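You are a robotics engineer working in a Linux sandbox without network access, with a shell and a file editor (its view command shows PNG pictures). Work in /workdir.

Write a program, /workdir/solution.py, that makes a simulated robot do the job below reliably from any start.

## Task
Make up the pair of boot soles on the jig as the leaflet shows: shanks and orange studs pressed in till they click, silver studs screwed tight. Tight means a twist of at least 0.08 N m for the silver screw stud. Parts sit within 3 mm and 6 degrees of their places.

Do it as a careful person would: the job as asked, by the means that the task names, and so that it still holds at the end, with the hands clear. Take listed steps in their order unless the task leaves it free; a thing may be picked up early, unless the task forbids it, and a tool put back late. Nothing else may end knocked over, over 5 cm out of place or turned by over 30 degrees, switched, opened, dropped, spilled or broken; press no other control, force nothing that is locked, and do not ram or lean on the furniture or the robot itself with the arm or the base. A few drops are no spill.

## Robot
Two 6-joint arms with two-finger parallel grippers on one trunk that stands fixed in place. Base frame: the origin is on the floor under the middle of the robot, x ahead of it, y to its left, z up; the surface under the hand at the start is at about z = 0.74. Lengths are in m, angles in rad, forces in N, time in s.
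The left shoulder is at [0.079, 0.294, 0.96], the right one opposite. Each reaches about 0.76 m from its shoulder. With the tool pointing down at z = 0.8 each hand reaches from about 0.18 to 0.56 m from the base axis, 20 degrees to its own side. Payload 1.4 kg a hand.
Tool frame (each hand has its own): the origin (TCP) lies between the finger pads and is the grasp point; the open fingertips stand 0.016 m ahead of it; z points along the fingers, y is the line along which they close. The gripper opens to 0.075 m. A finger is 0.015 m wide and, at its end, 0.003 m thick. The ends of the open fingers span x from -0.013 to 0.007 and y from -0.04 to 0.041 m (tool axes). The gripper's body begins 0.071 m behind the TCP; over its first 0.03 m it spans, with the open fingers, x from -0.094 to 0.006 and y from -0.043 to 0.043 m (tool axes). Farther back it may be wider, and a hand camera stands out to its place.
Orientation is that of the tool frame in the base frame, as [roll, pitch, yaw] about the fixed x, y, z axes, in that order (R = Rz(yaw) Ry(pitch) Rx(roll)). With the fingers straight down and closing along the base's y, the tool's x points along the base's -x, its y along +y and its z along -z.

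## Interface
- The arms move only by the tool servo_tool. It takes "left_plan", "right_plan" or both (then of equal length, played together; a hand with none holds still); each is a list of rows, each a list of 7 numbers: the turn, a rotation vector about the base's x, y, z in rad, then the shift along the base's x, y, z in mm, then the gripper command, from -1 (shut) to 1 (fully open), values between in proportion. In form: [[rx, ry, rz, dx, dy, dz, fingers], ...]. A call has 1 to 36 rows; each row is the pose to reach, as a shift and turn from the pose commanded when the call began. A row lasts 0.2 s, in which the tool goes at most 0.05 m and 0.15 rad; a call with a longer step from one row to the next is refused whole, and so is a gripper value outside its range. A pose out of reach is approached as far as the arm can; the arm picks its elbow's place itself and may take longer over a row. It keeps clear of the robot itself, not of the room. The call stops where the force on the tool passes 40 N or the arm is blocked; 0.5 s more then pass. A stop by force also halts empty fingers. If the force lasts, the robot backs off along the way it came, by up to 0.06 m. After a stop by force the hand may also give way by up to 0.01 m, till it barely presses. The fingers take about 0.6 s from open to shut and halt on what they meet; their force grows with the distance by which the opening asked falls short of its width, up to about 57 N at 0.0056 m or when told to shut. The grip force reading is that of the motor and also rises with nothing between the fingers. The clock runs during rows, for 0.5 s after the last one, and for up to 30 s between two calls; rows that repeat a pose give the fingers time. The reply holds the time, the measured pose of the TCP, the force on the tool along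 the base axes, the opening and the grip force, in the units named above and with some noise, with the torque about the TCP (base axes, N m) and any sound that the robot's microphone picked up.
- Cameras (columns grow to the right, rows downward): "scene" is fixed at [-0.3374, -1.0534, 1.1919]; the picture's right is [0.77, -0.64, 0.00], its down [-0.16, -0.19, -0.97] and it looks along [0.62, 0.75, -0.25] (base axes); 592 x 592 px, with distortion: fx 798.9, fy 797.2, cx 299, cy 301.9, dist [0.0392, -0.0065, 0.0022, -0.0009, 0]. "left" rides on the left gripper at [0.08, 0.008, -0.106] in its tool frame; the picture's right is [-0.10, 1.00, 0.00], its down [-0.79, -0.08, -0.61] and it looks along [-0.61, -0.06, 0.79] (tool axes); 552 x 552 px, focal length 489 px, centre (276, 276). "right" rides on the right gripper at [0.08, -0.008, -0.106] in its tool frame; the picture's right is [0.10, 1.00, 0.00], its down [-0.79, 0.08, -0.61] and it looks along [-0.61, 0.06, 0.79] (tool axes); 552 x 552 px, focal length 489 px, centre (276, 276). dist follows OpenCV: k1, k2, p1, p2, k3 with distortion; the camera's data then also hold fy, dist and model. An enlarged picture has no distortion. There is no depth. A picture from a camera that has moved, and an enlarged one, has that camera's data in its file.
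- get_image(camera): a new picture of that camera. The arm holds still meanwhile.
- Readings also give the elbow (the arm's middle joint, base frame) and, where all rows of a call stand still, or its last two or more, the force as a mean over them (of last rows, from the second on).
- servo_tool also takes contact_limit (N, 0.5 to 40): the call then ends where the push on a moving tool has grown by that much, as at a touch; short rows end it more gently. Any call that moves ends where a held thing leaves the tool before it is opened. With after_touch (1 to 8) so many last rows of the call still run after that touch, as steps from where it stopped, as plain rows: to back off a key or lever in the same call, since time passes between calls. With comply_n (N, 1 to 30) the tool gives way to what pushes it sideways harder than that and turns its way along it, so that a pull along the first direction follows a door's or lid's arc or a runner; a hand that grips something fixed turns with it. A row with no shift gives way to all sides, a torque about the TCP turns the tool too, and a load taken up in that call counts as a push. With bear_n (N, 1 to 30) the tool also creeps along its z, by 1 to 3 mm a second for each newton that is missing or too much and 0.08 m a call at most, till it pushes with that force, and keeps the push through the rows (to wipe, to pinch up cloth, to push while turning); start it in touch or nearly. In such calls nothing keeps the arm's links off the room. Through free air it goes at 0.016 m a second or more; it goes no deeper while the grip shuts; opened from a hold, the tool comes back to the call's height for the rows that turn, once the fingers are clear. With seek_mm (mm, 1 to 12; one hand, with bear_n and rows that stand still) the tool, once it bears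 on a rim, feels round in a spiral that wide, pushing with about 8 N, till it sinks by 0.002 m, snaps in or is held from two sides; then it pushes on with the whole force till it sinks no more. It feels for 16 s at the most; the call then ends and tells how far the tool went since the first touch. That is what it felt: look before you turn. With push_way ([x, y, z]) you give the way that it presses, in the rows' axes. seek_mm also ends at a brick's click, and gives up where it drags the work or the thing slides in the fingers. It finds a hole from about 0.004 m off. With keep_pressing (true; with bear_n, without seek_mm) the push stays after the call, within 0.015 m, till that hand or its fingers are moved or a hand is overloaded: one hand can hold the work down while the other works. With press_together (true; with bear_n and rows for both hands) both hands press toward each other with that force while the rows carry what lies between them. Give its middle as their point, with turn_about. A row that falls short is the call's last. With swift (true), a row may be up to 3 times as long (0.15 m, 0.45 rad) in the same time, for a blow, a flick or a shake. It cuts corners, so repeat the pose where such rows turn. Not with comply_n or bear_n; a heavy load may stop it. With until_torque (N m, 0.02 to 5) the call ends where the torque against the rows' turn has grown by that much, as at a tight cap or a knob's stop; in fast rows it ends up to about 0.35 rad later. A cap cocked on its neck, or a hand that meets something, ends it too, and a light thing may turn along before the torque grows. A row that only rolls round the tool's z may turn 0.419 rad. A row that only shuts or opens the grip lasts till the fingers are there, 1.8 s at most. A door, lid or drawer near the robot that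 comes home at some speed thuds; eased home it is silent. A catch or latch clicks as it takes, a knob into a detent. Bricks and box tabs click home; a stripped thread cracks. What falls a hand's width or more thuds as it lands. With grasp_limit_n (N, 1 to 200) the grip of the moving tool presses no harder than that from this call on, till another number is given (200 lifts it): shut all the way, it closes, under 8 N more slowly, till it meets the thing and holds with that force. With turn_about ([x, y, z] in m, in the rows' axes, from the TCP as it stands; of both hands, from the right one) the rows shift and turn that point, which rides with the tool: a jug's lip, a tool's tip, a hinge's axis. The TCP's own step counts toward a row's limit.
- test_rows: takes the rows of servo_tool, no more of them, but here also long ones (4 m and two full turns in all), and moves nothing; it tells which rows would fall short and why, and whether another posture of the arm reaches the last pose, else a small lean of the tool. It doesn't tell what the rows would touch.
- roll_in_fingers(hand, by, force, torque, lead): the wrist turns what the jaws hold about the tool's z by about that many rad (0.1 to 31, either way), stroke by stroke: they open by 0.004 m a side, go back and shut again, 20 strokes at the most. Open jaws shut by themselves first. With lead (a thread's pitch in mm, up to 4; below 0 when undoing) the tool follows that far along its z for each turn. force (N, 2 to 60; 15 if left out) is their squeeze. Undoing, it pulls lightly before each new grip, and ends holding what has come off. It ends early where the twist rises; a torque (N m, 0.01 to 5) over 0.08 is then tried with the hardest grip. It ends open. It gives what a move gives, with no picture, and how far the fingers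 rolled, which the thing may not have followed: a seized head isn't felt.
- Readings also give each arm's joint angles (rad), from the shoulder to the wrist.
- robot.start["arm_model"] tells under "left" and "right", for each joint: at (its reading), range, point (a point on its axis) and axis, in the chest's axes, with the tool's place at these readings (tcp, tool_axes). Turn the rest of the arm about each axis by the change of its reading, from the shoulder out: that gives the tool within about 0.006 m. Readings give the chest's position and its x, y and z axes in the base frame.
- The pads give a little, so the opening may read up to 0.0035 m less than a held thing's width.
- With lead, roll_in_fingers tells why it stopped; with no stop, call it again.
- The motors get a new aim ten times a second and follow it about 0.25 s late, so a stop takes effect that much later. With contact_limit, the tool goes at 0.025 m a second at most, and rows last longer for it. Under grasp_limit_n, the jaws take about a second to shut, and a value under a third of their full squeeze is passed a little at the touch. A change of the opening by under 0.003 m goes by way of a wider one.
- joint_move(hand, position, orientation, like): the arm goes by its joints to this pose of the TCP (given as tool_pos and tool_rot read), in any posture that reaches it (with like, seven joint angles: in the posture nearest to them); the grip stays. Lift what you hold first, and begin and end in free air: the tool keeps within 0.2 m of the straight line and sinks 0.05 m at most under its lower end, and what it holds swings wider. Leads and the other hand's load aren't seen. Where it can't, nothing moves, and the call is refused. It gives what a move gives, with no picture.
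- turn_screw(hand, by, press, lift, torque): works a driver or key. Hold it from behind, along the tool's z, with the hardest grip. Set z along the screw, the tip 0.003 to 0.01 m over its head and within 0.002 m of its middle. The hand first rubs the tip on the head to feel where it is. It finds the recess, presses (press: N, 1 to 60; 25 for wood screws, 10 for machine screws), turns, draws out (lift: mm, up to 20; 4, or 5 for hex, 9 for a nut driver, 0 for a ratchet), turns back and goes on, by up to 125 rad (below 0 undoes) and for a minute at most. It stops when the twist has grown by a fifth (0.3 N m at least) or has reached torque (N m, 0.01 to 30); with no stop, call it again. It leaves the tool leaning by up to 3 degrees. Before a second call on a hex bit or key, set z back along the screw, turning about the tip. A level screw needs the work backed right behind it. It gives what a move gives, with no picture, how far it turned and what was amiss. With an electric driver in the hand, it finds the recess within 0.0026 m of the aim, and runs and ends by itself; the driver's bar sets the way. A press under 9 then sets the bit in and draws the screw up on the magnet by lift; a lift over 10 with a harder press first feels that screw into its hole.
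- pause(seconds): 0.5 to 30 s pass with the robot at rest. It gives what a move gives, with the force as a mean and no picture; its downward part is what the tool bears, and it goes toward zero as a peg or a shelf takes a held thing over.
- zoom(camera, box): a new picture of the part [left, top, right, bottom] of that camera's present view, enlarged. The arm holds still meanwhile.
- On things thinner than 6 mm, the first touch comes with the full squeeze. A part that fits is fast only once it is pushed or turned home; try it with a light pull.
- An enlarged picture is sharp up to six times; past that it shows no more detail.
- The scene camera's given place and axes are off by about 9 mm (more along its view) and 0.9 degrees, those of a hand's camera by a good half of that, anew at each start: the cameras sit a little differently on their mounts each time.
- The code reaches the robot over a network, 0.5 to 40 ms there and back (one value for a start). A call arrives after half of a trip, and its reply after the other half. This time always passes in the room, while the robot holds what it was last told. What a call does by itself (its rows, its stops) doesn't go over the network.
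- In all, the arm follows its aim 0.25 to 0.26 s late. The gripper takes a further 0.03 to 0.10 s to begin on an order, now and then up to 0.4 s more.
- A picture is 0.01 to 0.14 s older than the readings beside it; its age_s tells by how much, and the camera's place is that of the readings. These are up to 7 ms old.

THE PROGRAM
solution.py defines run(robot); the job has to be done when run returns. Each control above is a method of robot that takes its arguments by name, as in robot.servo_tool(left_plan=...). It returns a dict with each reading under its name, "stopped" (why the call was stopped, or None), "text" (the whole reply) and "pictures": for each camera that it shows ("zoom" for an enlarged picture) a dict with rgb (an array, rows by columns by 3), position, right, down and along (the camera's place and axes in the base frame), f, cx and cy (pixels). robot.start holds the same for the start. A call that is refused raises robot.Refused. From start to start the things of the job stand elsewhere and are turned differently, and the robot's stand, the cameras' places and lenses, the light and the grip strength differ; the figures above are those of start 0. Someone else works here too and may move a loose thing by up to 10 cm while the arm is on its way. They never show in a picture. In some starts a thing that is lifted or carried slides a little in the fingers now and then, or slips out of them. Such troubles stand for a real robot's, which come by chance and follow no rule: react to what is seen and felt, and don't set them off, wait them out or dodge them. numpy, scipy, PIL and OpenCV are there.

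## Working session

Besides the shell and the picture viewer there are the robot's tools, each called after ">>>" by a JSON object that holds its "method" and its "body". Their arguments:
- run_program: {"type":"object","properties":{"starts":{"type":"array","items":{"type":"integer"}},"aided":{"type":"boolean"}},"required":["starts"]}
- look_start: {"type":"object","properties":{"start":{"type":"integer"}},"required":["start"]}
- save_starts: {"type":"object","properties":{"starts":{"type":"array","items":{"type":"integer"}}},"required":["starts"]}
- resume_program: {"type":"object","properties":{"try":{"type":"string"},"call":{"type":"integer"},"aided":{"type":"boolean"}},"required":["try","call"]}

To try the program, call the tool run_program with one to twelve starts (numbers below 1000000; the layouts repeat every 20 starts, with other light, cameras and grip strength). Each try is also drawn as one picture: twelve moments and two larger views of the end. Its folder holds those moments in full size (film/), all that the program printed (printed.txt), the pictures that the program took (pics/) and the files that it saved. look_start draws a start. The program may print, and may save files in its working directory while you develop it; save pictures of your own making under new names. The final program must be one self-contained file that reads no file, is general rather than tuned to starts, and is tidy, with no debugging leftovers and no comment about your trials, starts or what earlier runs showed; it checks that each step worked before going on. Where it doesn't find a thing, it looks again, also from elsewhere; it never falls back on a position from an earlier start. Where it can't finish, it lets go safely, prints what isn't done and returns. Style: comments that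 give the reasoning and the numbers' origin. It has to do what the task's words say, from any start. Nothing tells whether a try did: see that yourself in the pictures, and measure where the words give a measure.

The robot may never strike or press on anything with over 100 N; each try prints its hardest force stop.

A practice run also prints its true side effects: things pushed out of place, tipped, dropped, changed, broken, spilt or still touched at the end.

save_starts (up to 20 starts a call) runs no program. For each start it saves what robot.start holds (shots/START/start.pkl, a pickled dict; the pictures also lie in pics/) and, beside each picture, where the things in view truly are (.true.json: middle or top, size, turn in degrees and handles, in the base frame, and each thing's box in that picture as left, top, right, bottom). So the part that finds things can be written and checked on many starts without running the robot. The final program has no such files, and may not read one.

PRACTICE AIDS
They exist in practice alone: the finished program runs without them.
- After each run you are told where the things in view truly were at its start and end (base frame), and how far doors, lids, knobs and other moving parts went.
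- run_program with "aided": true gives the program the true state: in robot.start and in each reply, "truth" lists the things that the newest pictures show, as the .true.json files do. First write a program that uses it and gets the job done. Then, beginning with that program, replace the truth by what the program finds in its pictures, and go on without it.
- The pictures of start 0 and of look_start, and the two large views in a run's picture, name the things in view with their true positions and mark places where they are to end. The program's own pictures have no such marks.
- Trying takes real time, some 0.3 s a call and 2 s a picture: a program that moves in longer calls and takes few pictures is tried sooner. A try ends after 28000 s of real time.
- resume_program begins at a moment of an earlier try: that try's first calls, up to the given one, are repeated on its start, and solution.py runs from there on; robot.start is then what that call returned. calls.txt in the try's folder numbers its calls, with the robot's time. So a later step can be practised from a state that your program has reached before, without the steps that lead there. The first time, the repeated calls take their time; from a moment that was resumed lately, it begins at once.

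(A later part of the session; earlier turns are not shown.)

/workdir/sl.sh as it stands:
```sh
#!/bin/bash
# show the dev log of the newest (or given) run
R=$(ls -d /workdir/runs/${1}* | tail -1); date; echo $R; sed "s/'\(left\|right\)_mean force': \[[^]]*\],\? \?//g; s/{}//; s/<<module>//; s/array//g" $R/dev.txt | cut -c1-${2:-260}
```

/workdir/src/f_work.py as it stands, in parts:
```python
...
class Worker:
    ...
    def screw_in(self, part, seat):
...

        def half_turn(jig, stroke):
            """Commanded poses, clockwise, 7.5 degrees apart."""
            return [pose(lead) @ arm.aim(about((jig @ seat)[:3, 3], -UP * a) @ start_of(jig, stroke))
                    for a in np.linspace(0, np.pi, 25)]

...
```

View /tmp/v.png

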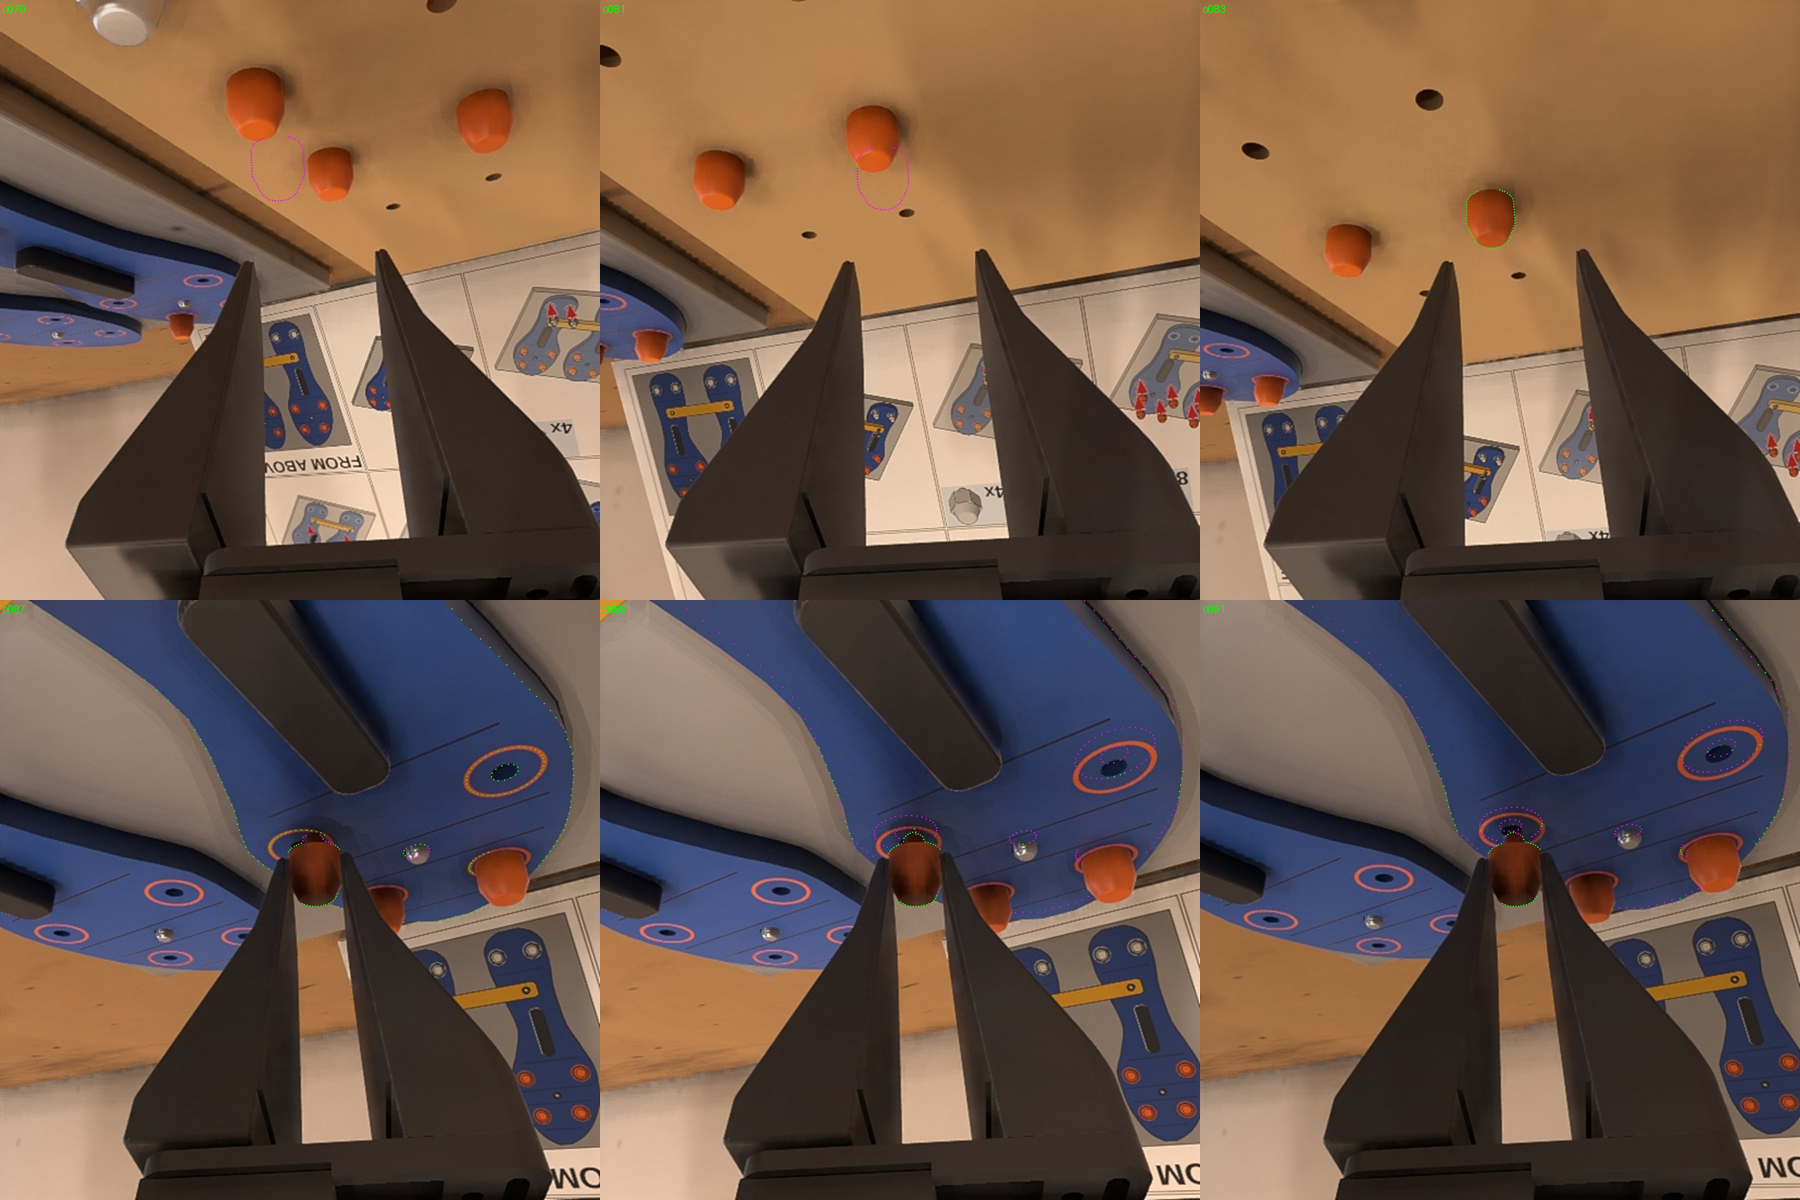

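```bash
cd /workdir && python3 dev/stat.py 030_start51 | cut -c1-700 | tail -6; ./sl.sh 030_start51 220 | awk '/===== 14/,/===== 15/' | grep -v "^#.*pic" | cut -c1-190 | sed -n '18,100p'
```

```text
  12 right orange stud 07:27:02 31s tilt 36.3 held [7.9 -0.1 19.6]  (-4.5,-2.3,7.0) (-1.0,0.2,1.2) 2
  13 right orange stud 07:28:12 38s tilt 30.1 held [6.1 -0.1 22.0]  (-1.8,-3.8,7.2) (-0.7,-0.1,0.9) 2
  14 right silver stud 07:29:32 296s tilt 12.0 held [0.9 -0.2 20.3] strokes 13 (0.0,-1.1,6.8) (0.1,-1.2,6.8) (0.1,-1.2,6.9) (2.2,2.2,7.8) (1.7,-2.8,7.9) (2.5,3.6,7.9) (0.2,-1.3,7.0) (6.2,3.0,7.9) (0.2,-1.2,7.0) (0.3,-1.2,6.9) (0.3,-1.1,6.9) (3.4,2.0,7.8) (0.3,-1.2,7.0) (2.7,4.5,7.9) 18 Trying again: the silver stud did not find its place. Trying again: the silver stud did not find its place.
  15 right silver stud 07:42:50 155s tilt 13.0 held [0.5 -0.0 19.9] strokes 13 (-2.1,-3.3,7.3) (0.1,-0.6,6.5) (0.1,-0.3,6.2) 3
  16 left silver stud 07:49:06 137s tilt 13.2 held [3.4 0.1 20.6] strokes 13 (-5.4,3.0,7.3) (-0.0,-0.2,6.0) 2
  17 left silver stud 07:55:12 138s tilt 12.8 held [3.0 0.3 18.7] strokes 13 (-2.9,4.3,6.7) (-0.2,-0.3,5.9) 2 Both soles are made up.
   fit see_jig share 0.99 n 149 x [-0.1 -1.0 0.3 0.0 0.0 -0.3 -0.0 0.5 0.5 -0.4] doubt [0.2 0.3 0.4 0.3 0.2 0.2] T [520.7 18.4 751.2] [0.1 -0.1 -0.1]
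#394 t=667.6  right land<enter<once  (9, ([1.5, 7.2, -12.6])) -> [470.7 -26.8 787.4] F [-1.3, -2.1, 0.3] M [0.02, 0.0, 0.0] w 0.014 57.8   4.3s
   LAND lead [1.4 1.3 -2.4] [-0.2 -0.1 0.0] off [2.5 2.5 -0.3] [0.4 0.0 -0.0]
#395 t=668.8  right press<enter<once  (3, ([-2.9, -1.9, -7.0])) -> [470.9 -27.0 785.4] F [-0.9, -0.3, 1.9] M [-0.06, 0.12, 0.04] w 0.014 57.8   4.7s
   PRESS (2,)  moved [0.1 -0.3 -2.0] [-0.3 -0.1 0.0]
   fit measure share 0.78 n 52 x [0.0 0.0 0.0 -0.0 -0.0 -0.0 -0.1 -0.0 0.0 0.1] doubt [0.7 0.1 0.6 0.4 0.3 0.4] T [478.1 -17.8 766.8] [-0.1 -0.4 123.9]
   fit see_jig share 1.00 n 126 x [-0.2 -0.2 -0.0 0.0 -0.0 0.1 -0.0 0.3 0.4 -0.5] doubt [0.3 0.3 0.4 0.3 0.2 0.2] T [520.5 18.1 751.1] [0.1 -0.2 -0.0]
   MISS silver stud [[0.0, -1.1, 6.8]] lean [0.1 -0.0 -0.2] held [1.5 -0.1 19.4] tilt 13.1
#397 t=671.5  right land<enter<once  (10, ([3.3, 4.5, 6.9])) -> [471.8 -24.8 789.6] F [-1.9, -1.1, 1.4] M [0.0, -0.01, -0.01] w 0.014 57.9   7.1s
   LAND lead [0.7 1.2 -3.7] [-0.3 0.2 0.0] off [1.3 0.1 2.2] [0.2 -0.5 -0.0]
   fit measure share 0.79 n 53 x [-0.1 0.0 0.1 -0.0 -0.0 -0.0 -0.0 0.0 0.0 0.1] doubt [0.7 0.1 0.6 0.4 0.3 0.4] T [479.2 -15.8 771.3] [-0.5 -0.7 124.0]
   fit see_jig share 0.99 n 142 x [-0.2 0.0 0.0 -0.0 0.0 0.2 -0.0 0.4 0.4 -0.4] doubt [0.2 0.2 0.2 0.2 0.1 0.1] T [520.3 18.0 751.2] [0.1 -0.1 0.2]
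#399 t=674.0  right land<enter<once  (9, ([-0.6, -0.7, -1.3])) -> [470.9 -26.9 787.9] F [-1.6, -1.8, 0.1] M [-0.02, 0.01, 0.0] w 0.014 57.8   4.1s
   LAND lead [0.9 1.8 -4.0] [0.0 0.4 0.0] off [-0.5 -1.0 0.4] [-0.5 -0.3 0.0]
   fit measure share 0.87 n 58 x [-0.1 -0.0 0.1 -0.0 -0.0 -0.0 -0.0 0.0 0.0 0.1] doubt [0.7 0.1 0.6 0.4 0.3 0.4] T [478.3 -18.1 769.4] [-0.7 0.1 124.2]
   fit see_jig share 0.99 n 128 x [-0.1 0.4 0.2 -0.0 0.0 -0.1 -0.0 0.3 0.6 -0.4] doubt [0.2 0.2 0.2 0.2 0.1 0.1] T [520.2 18.4 751.4] [0.1 -0.1 0.1]
#401 t=676.8  right land<enter<once  (10, ([-0.2, 1.2, -0.0])) -> [470.8 -26.1 787.1] F [-0.9, -1.9, -0.2] M [0.0, -0.04, 0.05] w 0.014 58.0   5.6s
   LAND lead [1.1 2.3 -3.6] [0.3 0.4 -0.0] off [-0.3 -0.8 -0.7] [-0.4 -0.2 0.1]
   fit measure share 0.84 n 56 x [-0.0 -0.0 0.0 -0.0 -0.0 -0.0 -0.1 0.0 0.0 0.1] doubt [0.7 0.1 0.6 0.4 0.3 0.4] T [478.1 -17.2 768.5] [-0.4 0.1 124.2]
   fit see_jig share 0.99 n 127 x [0.0 0.1 -0.1 0.0 -0.0 0.0 -0.0 0.3 0.4 -0.5] doubt [0.2 0.2 0.2 0.2 0.1 0.1] T [520.2 18.5 751.3] [0.2 -0.2 0.1]
#403 t=679.5  right land<enter<once  (10, ([-0.1, 0.5, 0.3])) -> [471.4 -26.1 787.3] F [-1.6, -0.6, 0.5] M [-0.05, -0.01, 0.01] w 0.014 57.9   5.7s
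   LAND lead [1.0 3.0 -3.3] [0.5 0.4 -0.0] off [0.2 -1.2 -0.4] [-0.3 0.1 -0.0]
   fit measure share 0.81 n 54 x [-0.1 -0.0 0.0 -0.0 -0.0 -0.0 -0.1 0.0 0.0 0.1] doubt [0.7 0.1 0.6 0.4 0.3 0.4] T [478.6 -17.2 768.7] [-0.1 0.1 124.1]
   fit see_jig share 1.00 n 127 x [0.3 -0.1 -0.0 0.0 0.0 -0.3 -0.0 0.3 0.4 -0.5] doubt [0.2 0.2 0.2 0.2 0.1 0.1] T [520.5 18.7 751.3] [0.2 -0.1 -0.2]
#405 t=682.3  right press<enter<once  (11, ([-2.9, -1.8, -7.0])) -> [470.8 -25.9 785.3] F [2.3, -0.3, 2.6] M [0.03, 0.03, -0.02] w 0.014 57.8   9.8s
   PRESS (2,) {'stir': 1.5} moved [-0.4 0.5 -1.9] [0.3 -0.1 -0.3]
   fit see_jig share 1.00 n 126 x [0.0 0.0 -0.1 -0.0 -0.0 -0.1 -0.0 0.3 0.4 -0.6] doubt [0.2 0.2 0.2 0.2 0.1 0.1] T [520.6 18.8 751.2] [0.2 -0.1 -0.3]
   MISS silver stud [[0.1, -1.2, 6.8]] lean [0.0 0.0 0.1] held [1.7 -0.1 19.3] tilt 13.0
#407 t=685.0  right land<enter<once  (10, ([3.4, 1.4, 7.3])) -> [470.9 -26.5 785.6] F [-3.2, -2.7, 0.2] M [0.11, -0.16, 0.04] w 0.014 58.2   8.6s
   LAND lead [1.4 2.9 -2.1] [0.5 0.2 -0.1] off [-0.8 0.1 -2.1] [0.0 0.3 0.0]
   fit measure share 0.85 n 57 x [0.2 0.0 -0.2 -0.0 -0.0 -0.0 -0.1 -0.0 0.0 0.1] doubt [0.7 0.1 0.6 0.4 0.3 0.4] T [478.0 -17.4 766.8] [0.3 -0.2 123.9]
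   fit see_jig share 1.00 n 126 x [-0.3 0.1 -0.0 0.0 -0.0 0.3 -0.0 0.3 0.4 -0.5] doubt [0.2 0.2 0.2 0.2 0.1 0.1] T [520.2 18.6 751.3] [0.2 -0.1 0.1]
#409 t=687.9  right press<enter<once  (11, ([-2.8, -1.9, -7.0])) -> [470.9 -26.1 785.5] F [-1.4, -2.2, 2.9] M [0.04, -0.12, 0.01] w 0.014 58.1   9.2s
   PRESS (2,) {'stir': 1.5} moved [0.2 0.3 -0.1] [-0.1 0.2 -0.2]
   fit see_jig share 1.00 n 125 x [0.0 0.2 -0.1 0.0 0.0 -0.1 -0.0 0.4 0.3 -0.5] doubt [0.2 0.2 0.2 0.2 0.1 0.1] T [520.3 18.8 751.2] [0.2 -0.1 0.0]
   MISS silver stud [[0.1, -1.2, 6.9]] lean [-0.1 0.5 -0.4] held [1.7 -0.1 19.3] tilt 13.2
#411 t=690.5  right land<enter<once  (10, ([1.4, 4.4, 8.3])) -> [470.6 -22.6 788.9] F [0.3, -1.1, 0.1] M [-0.03, -0.02, 0.02] w 0.014 58.0   4.7s
   LAND lead [0.6 2.6 -2.9] [0.3 0.4 -0.1] off [1.4 0.6 1.3] [0.3 -0.3 0.0]
   fit measure share 0.85 n 57 x [-0.0 -0.0 0.1 -0.0 -0.0 -0.0 -0.0 -0.0 0.0 0.1] doubt [0.7 0.1 0.6 0.4 0.3 0.4] T [477.9 -13.5 770.5] [-0.2 -0.8 124.1]
   fit see_jig share 0.99 n 145 x [-0.2 -0.1 0.0 0.0 -0.0 0.2 -0.0 0.4 0.4 -0.5] doubt [0.2 0.2 0.2 0.2 0.1 0.1] T [520.0 18.3 751.3] [0.2 -0.1 0.3]
#413 t=693.1  right land<enter<once  (9, ([-0.6, -1.2, -0.8])) -> [468.6 -22.4 787.8] F [-1.1, -0.4, 0.4] M [0.0, 0.02, -0.05] w 0.014 58.2   2.2s
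   LAND lead [0.6 1.3 -3.0] [0.2 0.3 0.0] off [0.2 2.2 0.2] [0.1 0.1 -0.1]
   fit measure share 0.79 n 53 x [-0.1 -0.0 0.0 -0.0 -0.0 -0.0 -0.1 0.0 0.0 0.1] doubt [0.7 0.1 0.6 0.4 0.3 0.4] T [475.8 -13.3 769.3] [0.2 -0.4 124.2]
   fit see_jig share 0.99 n 143 x [-0.1 -0.0 -0.0 -0.0 -0.0 -0.0 -0.0 0.3 0.4 -0.5] doubt [0.2 0.2 0.2 0.2 0.1 0.1] T [519.9 18.3 751.3] [0.2 -0.1 0.3]
#415 t=695.8  right land<enter<once  (10, ([0.5, -1.1, -0.1])) -> [469.4 -23.4 789.5] F [-1.6, -0.1, 1.0] M [0.0, -0.04, -0.01] w 0.014 58.1   2.5s
   LAND lead [0.3 0.8 -4.1] [0.0 0.3 0.0] off [0.4 0.8 1.9] [0.3 -0.0 0.0]
   fit measure share 0.79 n 53 x [-0.0 -0.0 0.1 0.0 -0.0 -0.0 -0.0 -0.0 0.0 0.1] doubt [0.7 0.1 0.6 0.4 0.3 0.4] T [476.6 -14.3 771.0] [0.1 -0.6 124.3]
   fit see_jig share 0.99 n 150 x [0.4 -0.9 -0.1 -0.0 -0.0 -0.1 -0.0 0.4 0.4 -0.5] doubt [0.2 0.2 0.2 0.2 0.1 0.1] T [520.4 17.5 751.2] [0.2 -0.2 0.2]
#417 t=698.3  right land<enter<once  (9, ([0.5, -1.3, -1.3])) -> [470.7 -24.9 787.4] F [-1.1, 0.5, 1.3] M [-0.02, 0.05, -0.02] w 0.014 58.3   3.0s
   LAND lead [-0.1 1.0 -4.1] [-0.2 0.2 -0.1] off [0.7 -0.3 -0.0] [0.3 0.2 0.2]
   fit measure share 0.82 n 55 x [-0.1 0.0 0.0 -0.0 -0.0 -0.0 -0.0 -0.0 0.0 0.1] doubt [0.7 0.1 0.6 0.4 0.3 0.4] T [477.9 -15.9 768.9] [0.3 -0.6 124.4]
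   fit see_jig share 0.99 n 138 x [-0.2 0.2 0.1 -0.0 0.1 -0.0 0.0 0.3 0.5 -0.4] doubt [0.2 0.2 0.2 0.2 0.1 0.1] T [520.2 17.6 751.3] [0.2 -0.1 0.2]
#419 t=701.2  right press<enter<once  (11, ([-2.9, -1.9, -7.0])) -> [470.4 -23.8 786.2] F [2.3, 1.8, 3.3] M [0.02, 0.03, 0.03] w 0.014 58.2   9.5s
   PRESS (2,) {'stir': 1.5} moved [0.4 1.1 -1.1] [0.3 -0.4 -0.2]
   fit see_jig share 0.99 n 137 x [-0.2 0.0 -0.1 0.0 -0.0 0.1 -0.0 0.3 0.3 -0.5] doubt [0.2 0.2 0.2 0.2 0.1 0.1] T [520.0 17.6 751.2] [0.2 -0.2 0.3]
   MISS silver stud [[2.2, 2.2, 7.8]] lean [0.6 -0.2 -0.1] held [1.7 -0.1 19.3] tilt 13.2
#421 t=703.9  right land<enter<once  (10, ([4.9, -1.8, 7.2])) -> [471.1 -27.6 785.7] F [-2.3, -1.3, 0.4] M [0.03, 0.0, 0.05] w 0.014 57.8   6.1s
   LAND lead [0.2 0.0 -2.9] [-0.2 0.1 -0.0] off [-0.4 1.6 -2.0] [0.1 0.2 -0.2]
   fit measure share 0.84 n 56 x [0.1 -0.0 -0.1 -0.0 -0.0 -0.0 -0.1 0.0 0.0 0.1] doubt [0.7 0.1 0.6 0.4 0.3 0.4] T [478.3 -18.5 767.0] [0.2 -0.3 124.1]
   fit see_jig share 0.99 n 125 x [0.2 -0.0 0.0 -0.0 -0.0 0.0 -0.0 0.3 0.4 -0.5] doubt [0.2 0.2 0.2 0.2 0.1 0.1] T [520.4 17.6 751.3] [0.2 -0.1 0.2]
#423 t=706.7  right land<enter<once  (10, ([1.0, -0.8, 1.2])) -> [472.8 -27.9 788.0] F [-0.5, -1.3, 0.1] M [0.06, -0.03, 0.0] w 0.014 57.8   7.4s
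   LAND lead [-0.3 -0.4 -3.1] [-0.4 0.2 0.1] off [0.7 0.6 0.4] [0.3 -0.1 -0.1]
   fit measure share 0.82 n 54 x [-0.1 0.0 0.2 0.0 -0.0 -0.0 -0.0 -0.0 0.0 0.1] doubt [0.7 0.1 0.6 0.4 0.3 0.4] T [480.2 -19.0 769.7] [-0.0 -0.6 124.1]
   fit see_jig share 0.99 n 134 x [0.4 -0.9 -0.0 0.0 -0.0 0.1 -0.0 0.3 0.5 -0.5] doubt [0.2 0.2 0.2 0.2 0.1 0.1] T [520.7 16.6 751.3] [0.2 -0.2 0.4]
#425 t=709.3  right land<enter<once  (10, ([0.3, -1.6, -0.3])) -> [473.9 -29.8 787.4] F [-0.6, 0.6, -0.1] M [0.02, 0.07, 0.02] w 0.014 58.3   5.3s
   LAND lead [-0.7 -0.1 -3.0] [-0.4 0.3 -0.1] off [0.8 -0.4 -0.2] [0.1 -0.1 0.2]
   fit measure share 0.85 n 57 x [0.0 -0.0 -0.1 -0.0 -0.0 -0.0 -0.1 0.0 0.0 0.1] doubt [0.7 0.1 0.6 0.4 0.3 0.4] T [481.2 -20.8 768.9] [-0.1 -0.5 124.7]
   fit see_jig share 0.99 n 126 x [0.1 0.5 0.0 -0.0 -0.0 0.1 -0.0 0.3 0.4 -0.5] doubt [0.2 0.2 0.2 0.2 0.1 0.1] T [520.8 17.0 751.3] [0.1 -0.2 0.5]
#427 t=712.1  right land<enter<once  (10, ([-0.4, 0.3, 0.2])) -> [472.1 -31.6 788.1] F [-2.5, -2.4, -0.1] M [-0.02, 0.02, 0.02] w 0.014 58.1   4.1s
   LAND lead [0.5 0.6 -3.3] [-0.3 0.1 -0.2] off [-2.0 -1.2 0.4] [-0.2 0.3 0.1]
   fit measure share 0.82 n 55 x [0.1 0.0 -0.0 -0.0 -0.0 -0.0 -0.1 -0.0 0.0 0.1] doubt [0.7 0.1 0.6 0.3 0.3 0.4] T [479.3 -22.7 769.5] [0.2 0.1 124.7]
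   fit see_jig share 0.99 n 123 x [-0.4 0.4 -0.0 -0.0 -0.0 0.0 -0.0 0.3 0.4 -0.5] doubt [0.2 0.2 0.2 0.2 0.1 0.1] T [520.4 17.4 751.2] [0.1 -0.2 0.5]
#429 t=714.9  right press<enter<once  (11, ([-2.8, -1.8, -7.0])) -> [473.1 -29.1 786.5] F [2.2, 0.2, 3.6] M [0.05, 0.01, -0.06] w 0.014 57.5   8.2s
   PRESS (2,) {'stir': 1.5} moved [2.2 1.6 -1.5] [0.2 -0.4 -0.2]
   fit see_jig share 0.99 n 124 x [-0.2 -0.9 0.0 -0.0 0.0 -0.1 0.0 0.3 0.4 -0.5] doubt [0.2 0.2 0.2 0.2 0.1 0.1] T [520.2 16.5 751.3] [0.1 -0.2 0.4]
   MISS silver stud [[1.7, -2.8, 7.9]] lean [0.1 -0.0 -0.0] held [1.6 -0.1 19.2] tilt 12.7
#431 t=717.6  right land<enter<once  (10, ([-0.5, 8.6, 6.7])) -> [470.7 -26.2 785.7] F [-0.1, -1.3, 0.2] M [0.13, 0.02, -0.01] w 0.014 58.0   6.1s
   LAND lead [0.5 2.2 -2.1] [-0.3 -0.1 0.0] off [-0.0 -2.8 -1.9] [-0.0 0.3 -0.3]
   fit measure share 0.87 n 58 x [0.1 0.0 -0.2 -0.0 -0.0 -0.0 -0.1 -0.0 0.0 0.1] doubt [0.7 0.1 0.6 0.4 0.3 0.4] T [477.8 -17.2 766.9] [0.1 -0.2 124.2]
   fit see_jig share 1.00 n 127 x [-0.3 1.0 -0.0 -0.0 0.0 -0.4 -0.0 0.3 0.4 -0.5] doubt [0.2 0.2 0.2 0.2 0.1 0.1] T [520.0 18.7 751.3] [0.1 -0.2 0.1]
#433 t=720.3  right land<enter<once  (10, ([-1.5, 3.0, 1.3])) -> [469.9 -19.4 790.1] F [-1.6, -1.9, 0.0] M [0.04, -0.04, 0.04] w 0.014 57.7   5.3s
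   LAND lead [-1.1 1.2 -3.6] [-0.5 0.4 -0.1] off [2.6 1.8 2.5] [0.2 -0.9 0.2]
   fit measure share 0.82 n 54 x [-0.1 0.1 0.1 -0.0 -0.0 -0.0 -0.0 0.0 0.0 0.1] doubt [0.7 0.2 0.6 0.4 0.3 0.4] T [477.3 -10.4 771.7] [-0.9 -1.0 124.3]
```

```bash
cd /workdir; python3 dev/stat.py 030_start59 | cut -c1-520 | tail -4; echo; grep -n "MISS silver\|PRINT\|=====" runs/030_start51/dev.txt | sed -n '/14 right/,/15 right/p' | cut -c1-110; cat tw.sh; ./tw.sh 030_start61
```

```text
  14 right silver stud 07:29:44 141s tilt 12.9 held [1.1 -0.0 20.3] strokes 13 (-1.9,-3.8,7.9) (-0.0,-0.2,6.1) 2
  15 right silver stud 07:35:55 215s tilt 12.4 held [1.3 -0.0 22.0] strokes 13 (-3.3,-2.8,8.3) (0.1,-0.6,6.4) (0.1,-0.7,6.6) (0.0,-0.7,6.7) (0.1,-0.7,6.6) (6.2,3.9,7.4) (0.1,-0.7,6.6) (6.7,0.5,7.2) (-2.7,-3.5,7.7) (0.1,-0.3,6.2) 10 Trying again: the silver stud did not find its place.
  16 left silver stud 07:45:21 144s tilt 12.6 held [1.8 0.0 19.7] strokes 13 (-3.3,3.7,6.8) (-0.1,-0.4,6.1) 2
  17 left silver stud 07:51:52 147s tilt 12.5 held [1.0 0.1 19.6] strokes 13 (-2.4,4.0,6.8) (0.1,-0.2,5.9) 2 Both soles are made up.

913:===== 14 right silver stud 07:29:32
942:   MISS silver stud [[0.0, -1.1, 6.8]] lean [0.1 -0.0 -0.2] held [1.5 -0.1 19.4] tilt 13.1
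967:   MISS silver stud [[0.1, -1.2, 6.8]] lean [0.0 0.0 0.1] held [1.7 -0.1 19.3] tilt 13.0
977:   MISS silver stud [[0.1, -1.2, 6.9]] lean [-0.1 0.5 -0.4] held [1.7 -0.1 19.3] tilt 13.2
1002:   MISS silver stud [[2.2, 2.2, 7.8]] lean [0.6 -0.2 -0.1] held [1.7 -0.1 19.3] tilt 13.2
1027:   MISS silver stud [[1.7, -2.8, 7.9]] lean [0.1 -0.0 -0.0] held [1.6 -0.1 19.2] tilt 12.7
1052:   MISS silver stud [[2.5, 3.6, 7.9]] lean [-0.0 -0.3 0.0] held [1.6 -0.2 19.2] tilt 12.4
1077:   MISS silver stud [[0.2, -1.3, 7.0]] lean [0.1 -0.2 -0.3] held [1.6 -0.2 19.2] tilt 12.4
1102:   MISS silver stud [[6.2, 3.0, 7.9]] lean [0.3 -0.6 0.3] held [1.7 -0.2 19.2] tilt 12.3
1103:PRINT Trying again: the silver stud did not find its place.
1115:   MISS silver stud [[0.2, -1.2, 7.0]] lean [0.6 -0.5 -0.2] held [1.6 -0.2 19.2] tilt 12.5
1125:   MISS silver stud [[0.3, -1.2, 6.9]] lean [0.1 0.1 0.4] held [1.6 -0.2 19.3] tilt 12.4
1140:   MISS silver stud [[0.3, -1.1, 6.9]] lean [0.1 0.3 0.5] held [1.6 -0.2 19.3] tilt 12.5
1150:   MISS silver stud [[3.4, 2.0, 7.8]] lean [0.0 -0.3 0.1] held [1.6 -0.2 19.3] tilt 12.1
1165:   MISS silver stud [[0.3, -1.2, 7.0]] lean [0.2 0.3 -0.1] held [1.6 -0.2 19.3] tilt 12.5
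1190:   MISS silver stud [[2.7, 4.5, 7.9]] lean [0.1 -0.0 0.3] held [1.6 -0.2 19.3] tilt 12.1
1200:   MISS silver stud [[0.3, -1.2, 7.0]] lean [0.2 -0.2 0.0] held [1.6 -0.2 19.3] tilt 12.0
1220:   MISS silver stud [[7.3, 1.3, 7.7]] lean [0.2 -0.6 0.2] held [1.6 -0.2 19.3] tilt 11.7
1221:PRINT Trying again: the silver stud did not find its place.
1233:   MISS silver stud [[-2.2, -4.1, 7.9]] lean [-0.0 0.1 0.1] held [1.6 -0.2 19.2] tilt 12.0
1248:   MISS silver stud [[0.2, -0.3, 6.2]] lean [0.2 0.1 0.2] held [0.9 -0.2 20.3] tilt 12.0
1296:===== 15 right silver stud 07:42:50
#!/bin/bash
for d in /workdir/runs/$1*; do echo -n "== ${d##*/}"; /workdir/sl.sh ${d##*/} 400 | awk '/^===== 1[4-7]/{printf "\n%s: ", $2} /tighten</{match($0,/M \[[^]]*\]/); split(substr($0,RSTART+3,RLENGTH-4),m,","); printf "%s", m[3]} /until_torque/{ if ($0 ~ /stopped/) {match($0,/M \[[^]]*\]/); split(substr($0,RSTART+3,RLENGTH-4),m,","); match($0,/stopped in row [0-9]+/); printf " [S r%s%s]", substr($0,RSTART+15,RLENGTH-15), m[3]} else printf "."}'; echo; done
== 030_start61
14: ............ [S r4 0.01] 0.17 0.19 0.28 0.07
15: ............ [S r3 0.03] 0.13 0.26 0.16
16: ......... [S r5 -0.01] 0.08 0.01 0.03 0.0 0.03 0.07 0.04 0.05 0.04 0.04.. [S r13 -0.07] 0.11 0.15 0.19 0.28 0.17
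17: ............ [S r3 0.0] 0.12 0.26 0.12
```

```bash
cd /workdir && ./sl.sh 030_start61 250 | awk '/===== 14/,/===== 16/' | grep "until_torque\|tighten\|=====\|let_go" | cut -c1-250 | awk '{a[NR]=$0} END{for(i=1;i<=NR;i++) print a[i]}' | sed 's/half_turn//; s/<persist<screw_in//' | cut -c1-230
```

```text
===== 14 right silver stud 07:29:17
#410 t=704.3  right start_thread<once<persist {'until_torque': 0.15} (24, ([-4.5, 6.0, 0.6])) -> [465.1 -16.9 786.2] F [-4.0, -2.9, -0.3] M [-0.04, 0.04, 0.03] w 0.0135 55.4   31.1s
#415 t=713.5  right turn_home {'until_torque': 0.15, 'swift': True} (8, ([-4.5, 4.9, 1.7])) -> [466.4 -18.2 783.7] F [4.5, 2.3, -0.5] M [-0.12, 0.08, 0.03] w 0.0144 22.2   7.7s
#418 t=721.0  right turn_home {'until_torque': 0.15, 'swift': True} (8, ([-5.7, 5.7, 0.3])) -> [465.5 -16.9 784.7] F [5.0, 3.1, 1.9] M [-0.01, -0.03, 0.04] w 0.0142 20.3   10.0s
#421 t=729.2  right turn_home {'until_torque': 0.15, 'swift': True} (8, ([-6.1, 5.3, 0.5])) -> [464.4 -16.7 783.1] F [-7.9, -6.4, -0.6] M [0.04, 0.03, 0.08] w 0.0139 20.7   12.8s
#424 t=736.9  right turn_home {'until_torque': 0.15, 'swift': True} (8, ([-4.7, 5.4, 0.5])) -> [464.9 -18.3 782.6] F [-8.4, -5.7, 0.1] M [0.01, 0.07, 0.02] w 0.0142 21.1   12.3s
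#427 t=744.8  right turn_home {'until_torque': 0.15, 'swift': True} (8, ([-5.8, 5.2, -1.0])) -> [466.0 -18.0 784.5] F [3.3, 2.6, 0.1] M [-0.1, 0.07, 0.02] w 0.0142 21.8   11.2s
#430 t=751.6  right turn_home {'until_torque': 0.15, 'swift': True} (8, ([-5.0, 6.0, 0.6])) -> [464.6 -16.5 782.1] F [0.9, 0.1, -1.0] M [-0.04, 0.08, 0.08] w 0.0142 20.5   7.4s
#433 t=759.0  right turn_home {'until_torque': 0.15, 'swift': True} (8, ([-5.2, 4.8, -0.7])) -> [465.4 -16.8 783.0] F [5.4, 3.1, 0.3] M [-0.03, 0.07, 0.04] w 0.0144 20.8   10.4s
#436 t=767.8  right turn_home {'until_torque': 0.15, 'swift': True} (8, ([-5.5, 5.7, -0.0])) -> [465.4 -18.3 781.3] F [-7.9, -5.6, 0.2] M [-0.09, -0.08, 0.04] w 0.0142 21.4   11.5s
#439 t=774.9  right turn_home {'until_torque': 0.15, 'swift': True} (8, ([-5.3, 5.4, -0.6])) -> [464.8 -17.5 782.2] F [-7.2, -5.0, 0.4] M [0.0, 0.06, 0.07] w 0.0143 19.7   9.8s
#442 t=782.3  right turn_home {'until_torque': 0.15, 'swift': True} (8, ([-5.6, 5.5, 0.5])) -> [464.9 -17.9 779.9] F [-5.6, -5.1, 0.9] M [-0.01, 0.11, 0.05] w 0.0142 26.7   12.2s
#445 t=792.5  right turn_home {'until_torque': 0.15, 'swift': False} (24, ([-5.6, 5.1, -0.4])) -> [465.6 -17.5 781.3] F [0.7, 0.8, 1.9] M [-0.01, -0.09, 0.08] w 0.0141 20.7   27.4s
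#448 t=799.0  right turn_home {'until_torque': 0.15, 'swift': False} (24, ([-5.0, 5.1, -0.6])) -> [469.9 -23.9 781.7] F [-0.1, -0.5, 0.4] M [0.01, 0.02, 0.01] w 0.0144 22.6 stopped in row 4 (right hand): the torque grew by the amo
#449 t=799.9  right tighten<turn_home<persist  (2, ([-0.1, 0.0, 0.0])) -> [469.9 -24.0 781.6] F [-1.5, -2.0, -0.5] M [-0.01, 0.0, 0.17] w 0.0144 22.6   4.0s
#450 t=800.9  right tighten<turn_home<persist  (2, ([-0.1, 0.0, 0.0])) -> [469.9 -24.0 781.7] F [1.4, -0.3, 0.6] M [0.01, 0.06, 0.19] w 0.0144 22.5   4.4s
#451 t=801.8  right tighten<turn_home<persist  (2, ([-0.1, 0.0, 0.0])) -> [469.9 -24.1 781.6] F [1.5, 0.7, 0.2] M [0.06, 0.03, 0.28] w 0.0144 22.2   4.8s
#452 t=802.8  right tighten<turn_home<persist  (2, ([0.3, -0.3, -0.1])) -> [470.0 -24.4 781.4] F [-3.8, -2.5, -0.2] M [0.01, 0.0, 0.07] w 0.0144 22.6   4.5s
#453 t=803.9  right jaws<let_go<screw_in  (3, ([0.0, 0.0, 0.0])) -> [470.5 -24.7 781.6] F [-0.8, -2.2, -0.3] M [0.03, -0.04, 0.01] w 0.0274 0.1   2.3s
===== 15 right silver stud 07:35:50
#476 t=848.7  right start_thread<once<persist {'until_torque': 0.15} (24, ([-3.0, 7.0, 1.6])) -> [466.3 -54.7 787.3] F [1.5, 1.3, 0.5] M [0.03, 0.0, 0.05] w 0.0139 55.8   29.3s
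#481 t=858.6  right turn_home {'until_torque': 0.15, 'swift': True} (8, ([-4.8, 6.2, 1.9])) -> [465.3 -55.7 782.5] F [-5.5, -2.6, -0.1] M [-0.04, 0.03, 0.0] w 0.0141 21.3   12.6s
#484 t=866.4  right turn_home {'until_torque': 0.15, 'swift': True} (8, ([-4.6, 5.6, -0.3])) -> [464.6 -54.7 785.3] F [-7.8, -5.1, 1.2] M [-0.06, 0.02, 0.06] w 0.0141 20.9   13.9s
#487 t=873.8  right turn_home {'until_torque': 0.15, 'swift': True} (8, ([-4.1, 6.4, 0.7])) -> [465.4 -56.0 784.5] F [-5.7, -4.2, 0.1] M [0.03, 0.03, 0.04] w 0.0142 21.0   12.5s
#490 t=880.8  right turn_home {'until_torque': 0.15, 'swift': True} (8, ([-4.3, 5.2, 0.1])) -> [466.4 -56.2 784.7] F [3.5, 2.2, 0.5] M [-0.06, 0.0, 0.03] w 0.0139 21.0   9.5s
#493 t=888.5  right turn_home {'until_torque': 0.15, 'swift': True} (8, ([-4.6, 6.3, -0.3])) -> [465.1 -54.5 784.1] F [-4.2, -3.0, 0.4] M [0.02, 0.01, 0.03] w 0.0143 20.4   13.1s
#496 t=896.8  right turn_home {'until_torque': 0.15, 'swift': True} (8, ([-4.9, 5.8, 0.5])) -> [464.6 -54.0 782.8] F [-4.7, -2.8, -0.3] M [0.03, 0.01, 0.08] w 0.0139 21.2   13.2s
#499 t=904.5  right turn_home {'until_torque': 0.15, 'swift': True} (8, ([-4.5, 6.4, -0.3])) -> [465.0 -54.7 782.8] F [-3.8, -2.9, 0.0] M [0.02, 0.03, 0.07] w 0.0141 20.2   10.5s
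#502 t=912.3  right turn_home {'until_torque': 0.15, 'swift': True} (8, ([-4.9, 6.2, -0.6])) -> [466.1 -55.2 784.1] F [-2.7, -2.6, 1.1] M [0.01, 0.0, 0.01] w 0.014 21.1   14.5s
#505 t=920.9  right turn_home {'until_torque': 0.15, 'swift': True} (8, ([-4.2, 5.3, -0.1])) -> [464.9 -54.4 782.1] F [-6.9, -5.6, -0.3] M [0.04, -0.04, 0.07] w 0.0144 20.6   11.8s
#508 t=928.0  right turn_home {'until_torque': 0.15, 'swift': True} (8, ([-4.9, 5.6, -0.6])) -> [465.6 -55.0 782.3] F [-7.2, -4.7, -0.2] M [0.01, -0.04, 0.08] w 0.0142 21.2   10.2s
#511 t=938.6  right turn_home {'until_torque': 0.15, 'swift': False} (24, ([-4.7, 6.0, 0.7])) -> [465.5 -54.4 780.0] F [-0.5, 0.9, 0.7] M [0.06, -0.05, 0.15] w 0.0142 20.5   25.0s
#514 t=944.8  right turn_home {'until_torque': 0.15, 'swift': False} (24, ([-4.1, 5.7, -0.1])) -> [470.1 -61.1 780.6] F [-1.0, -1.3, 0.4] M [0.02, -0.02, 0.03] w 0.0144 28.8 stopped in row 3 (right hand): the torque grew by the am
#515 t=945.7  right tighten<turn_home<persist  (2, ([-0.1, 0.0, 0.0])) -> [470.3 -61.2 780.7] F [0.3, 0.4, -0.3] M [-0.02, 0.07, 0.13] w 0.0144 28.3   4.0s
#516 t=946.6  right tighten<turn_home<persist  (2, ([-0.1, 0.0, 0.0])) -> [470.1 -60.9 780.7] F [1.1, 1.1, 0.0] M [-0.02, 0.05, 0.26] w 0.0144 28.3   5.0s
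#517 t=947.6  right tighten<turn_home<persist  (2, ([0.2, 0.1, 0.1])) -> [470.0 -60.7 780.6] F [1.0, -0.2, 0.5] M [0.04, 0.0, 0.16] w 0.0144 28.6   4.7s
#518 t=948.9  right jaws<let_go<screw_in  (3, ([0.0, 0.0, 0.0])) -> [470.2 -61.0 780.7] F [-0.4, 0.0, -0.5] M [0.04, -0.04, 0.04] w 0.0273 0.1   3.3s
===== 16 left silver stud 07:42:36
```

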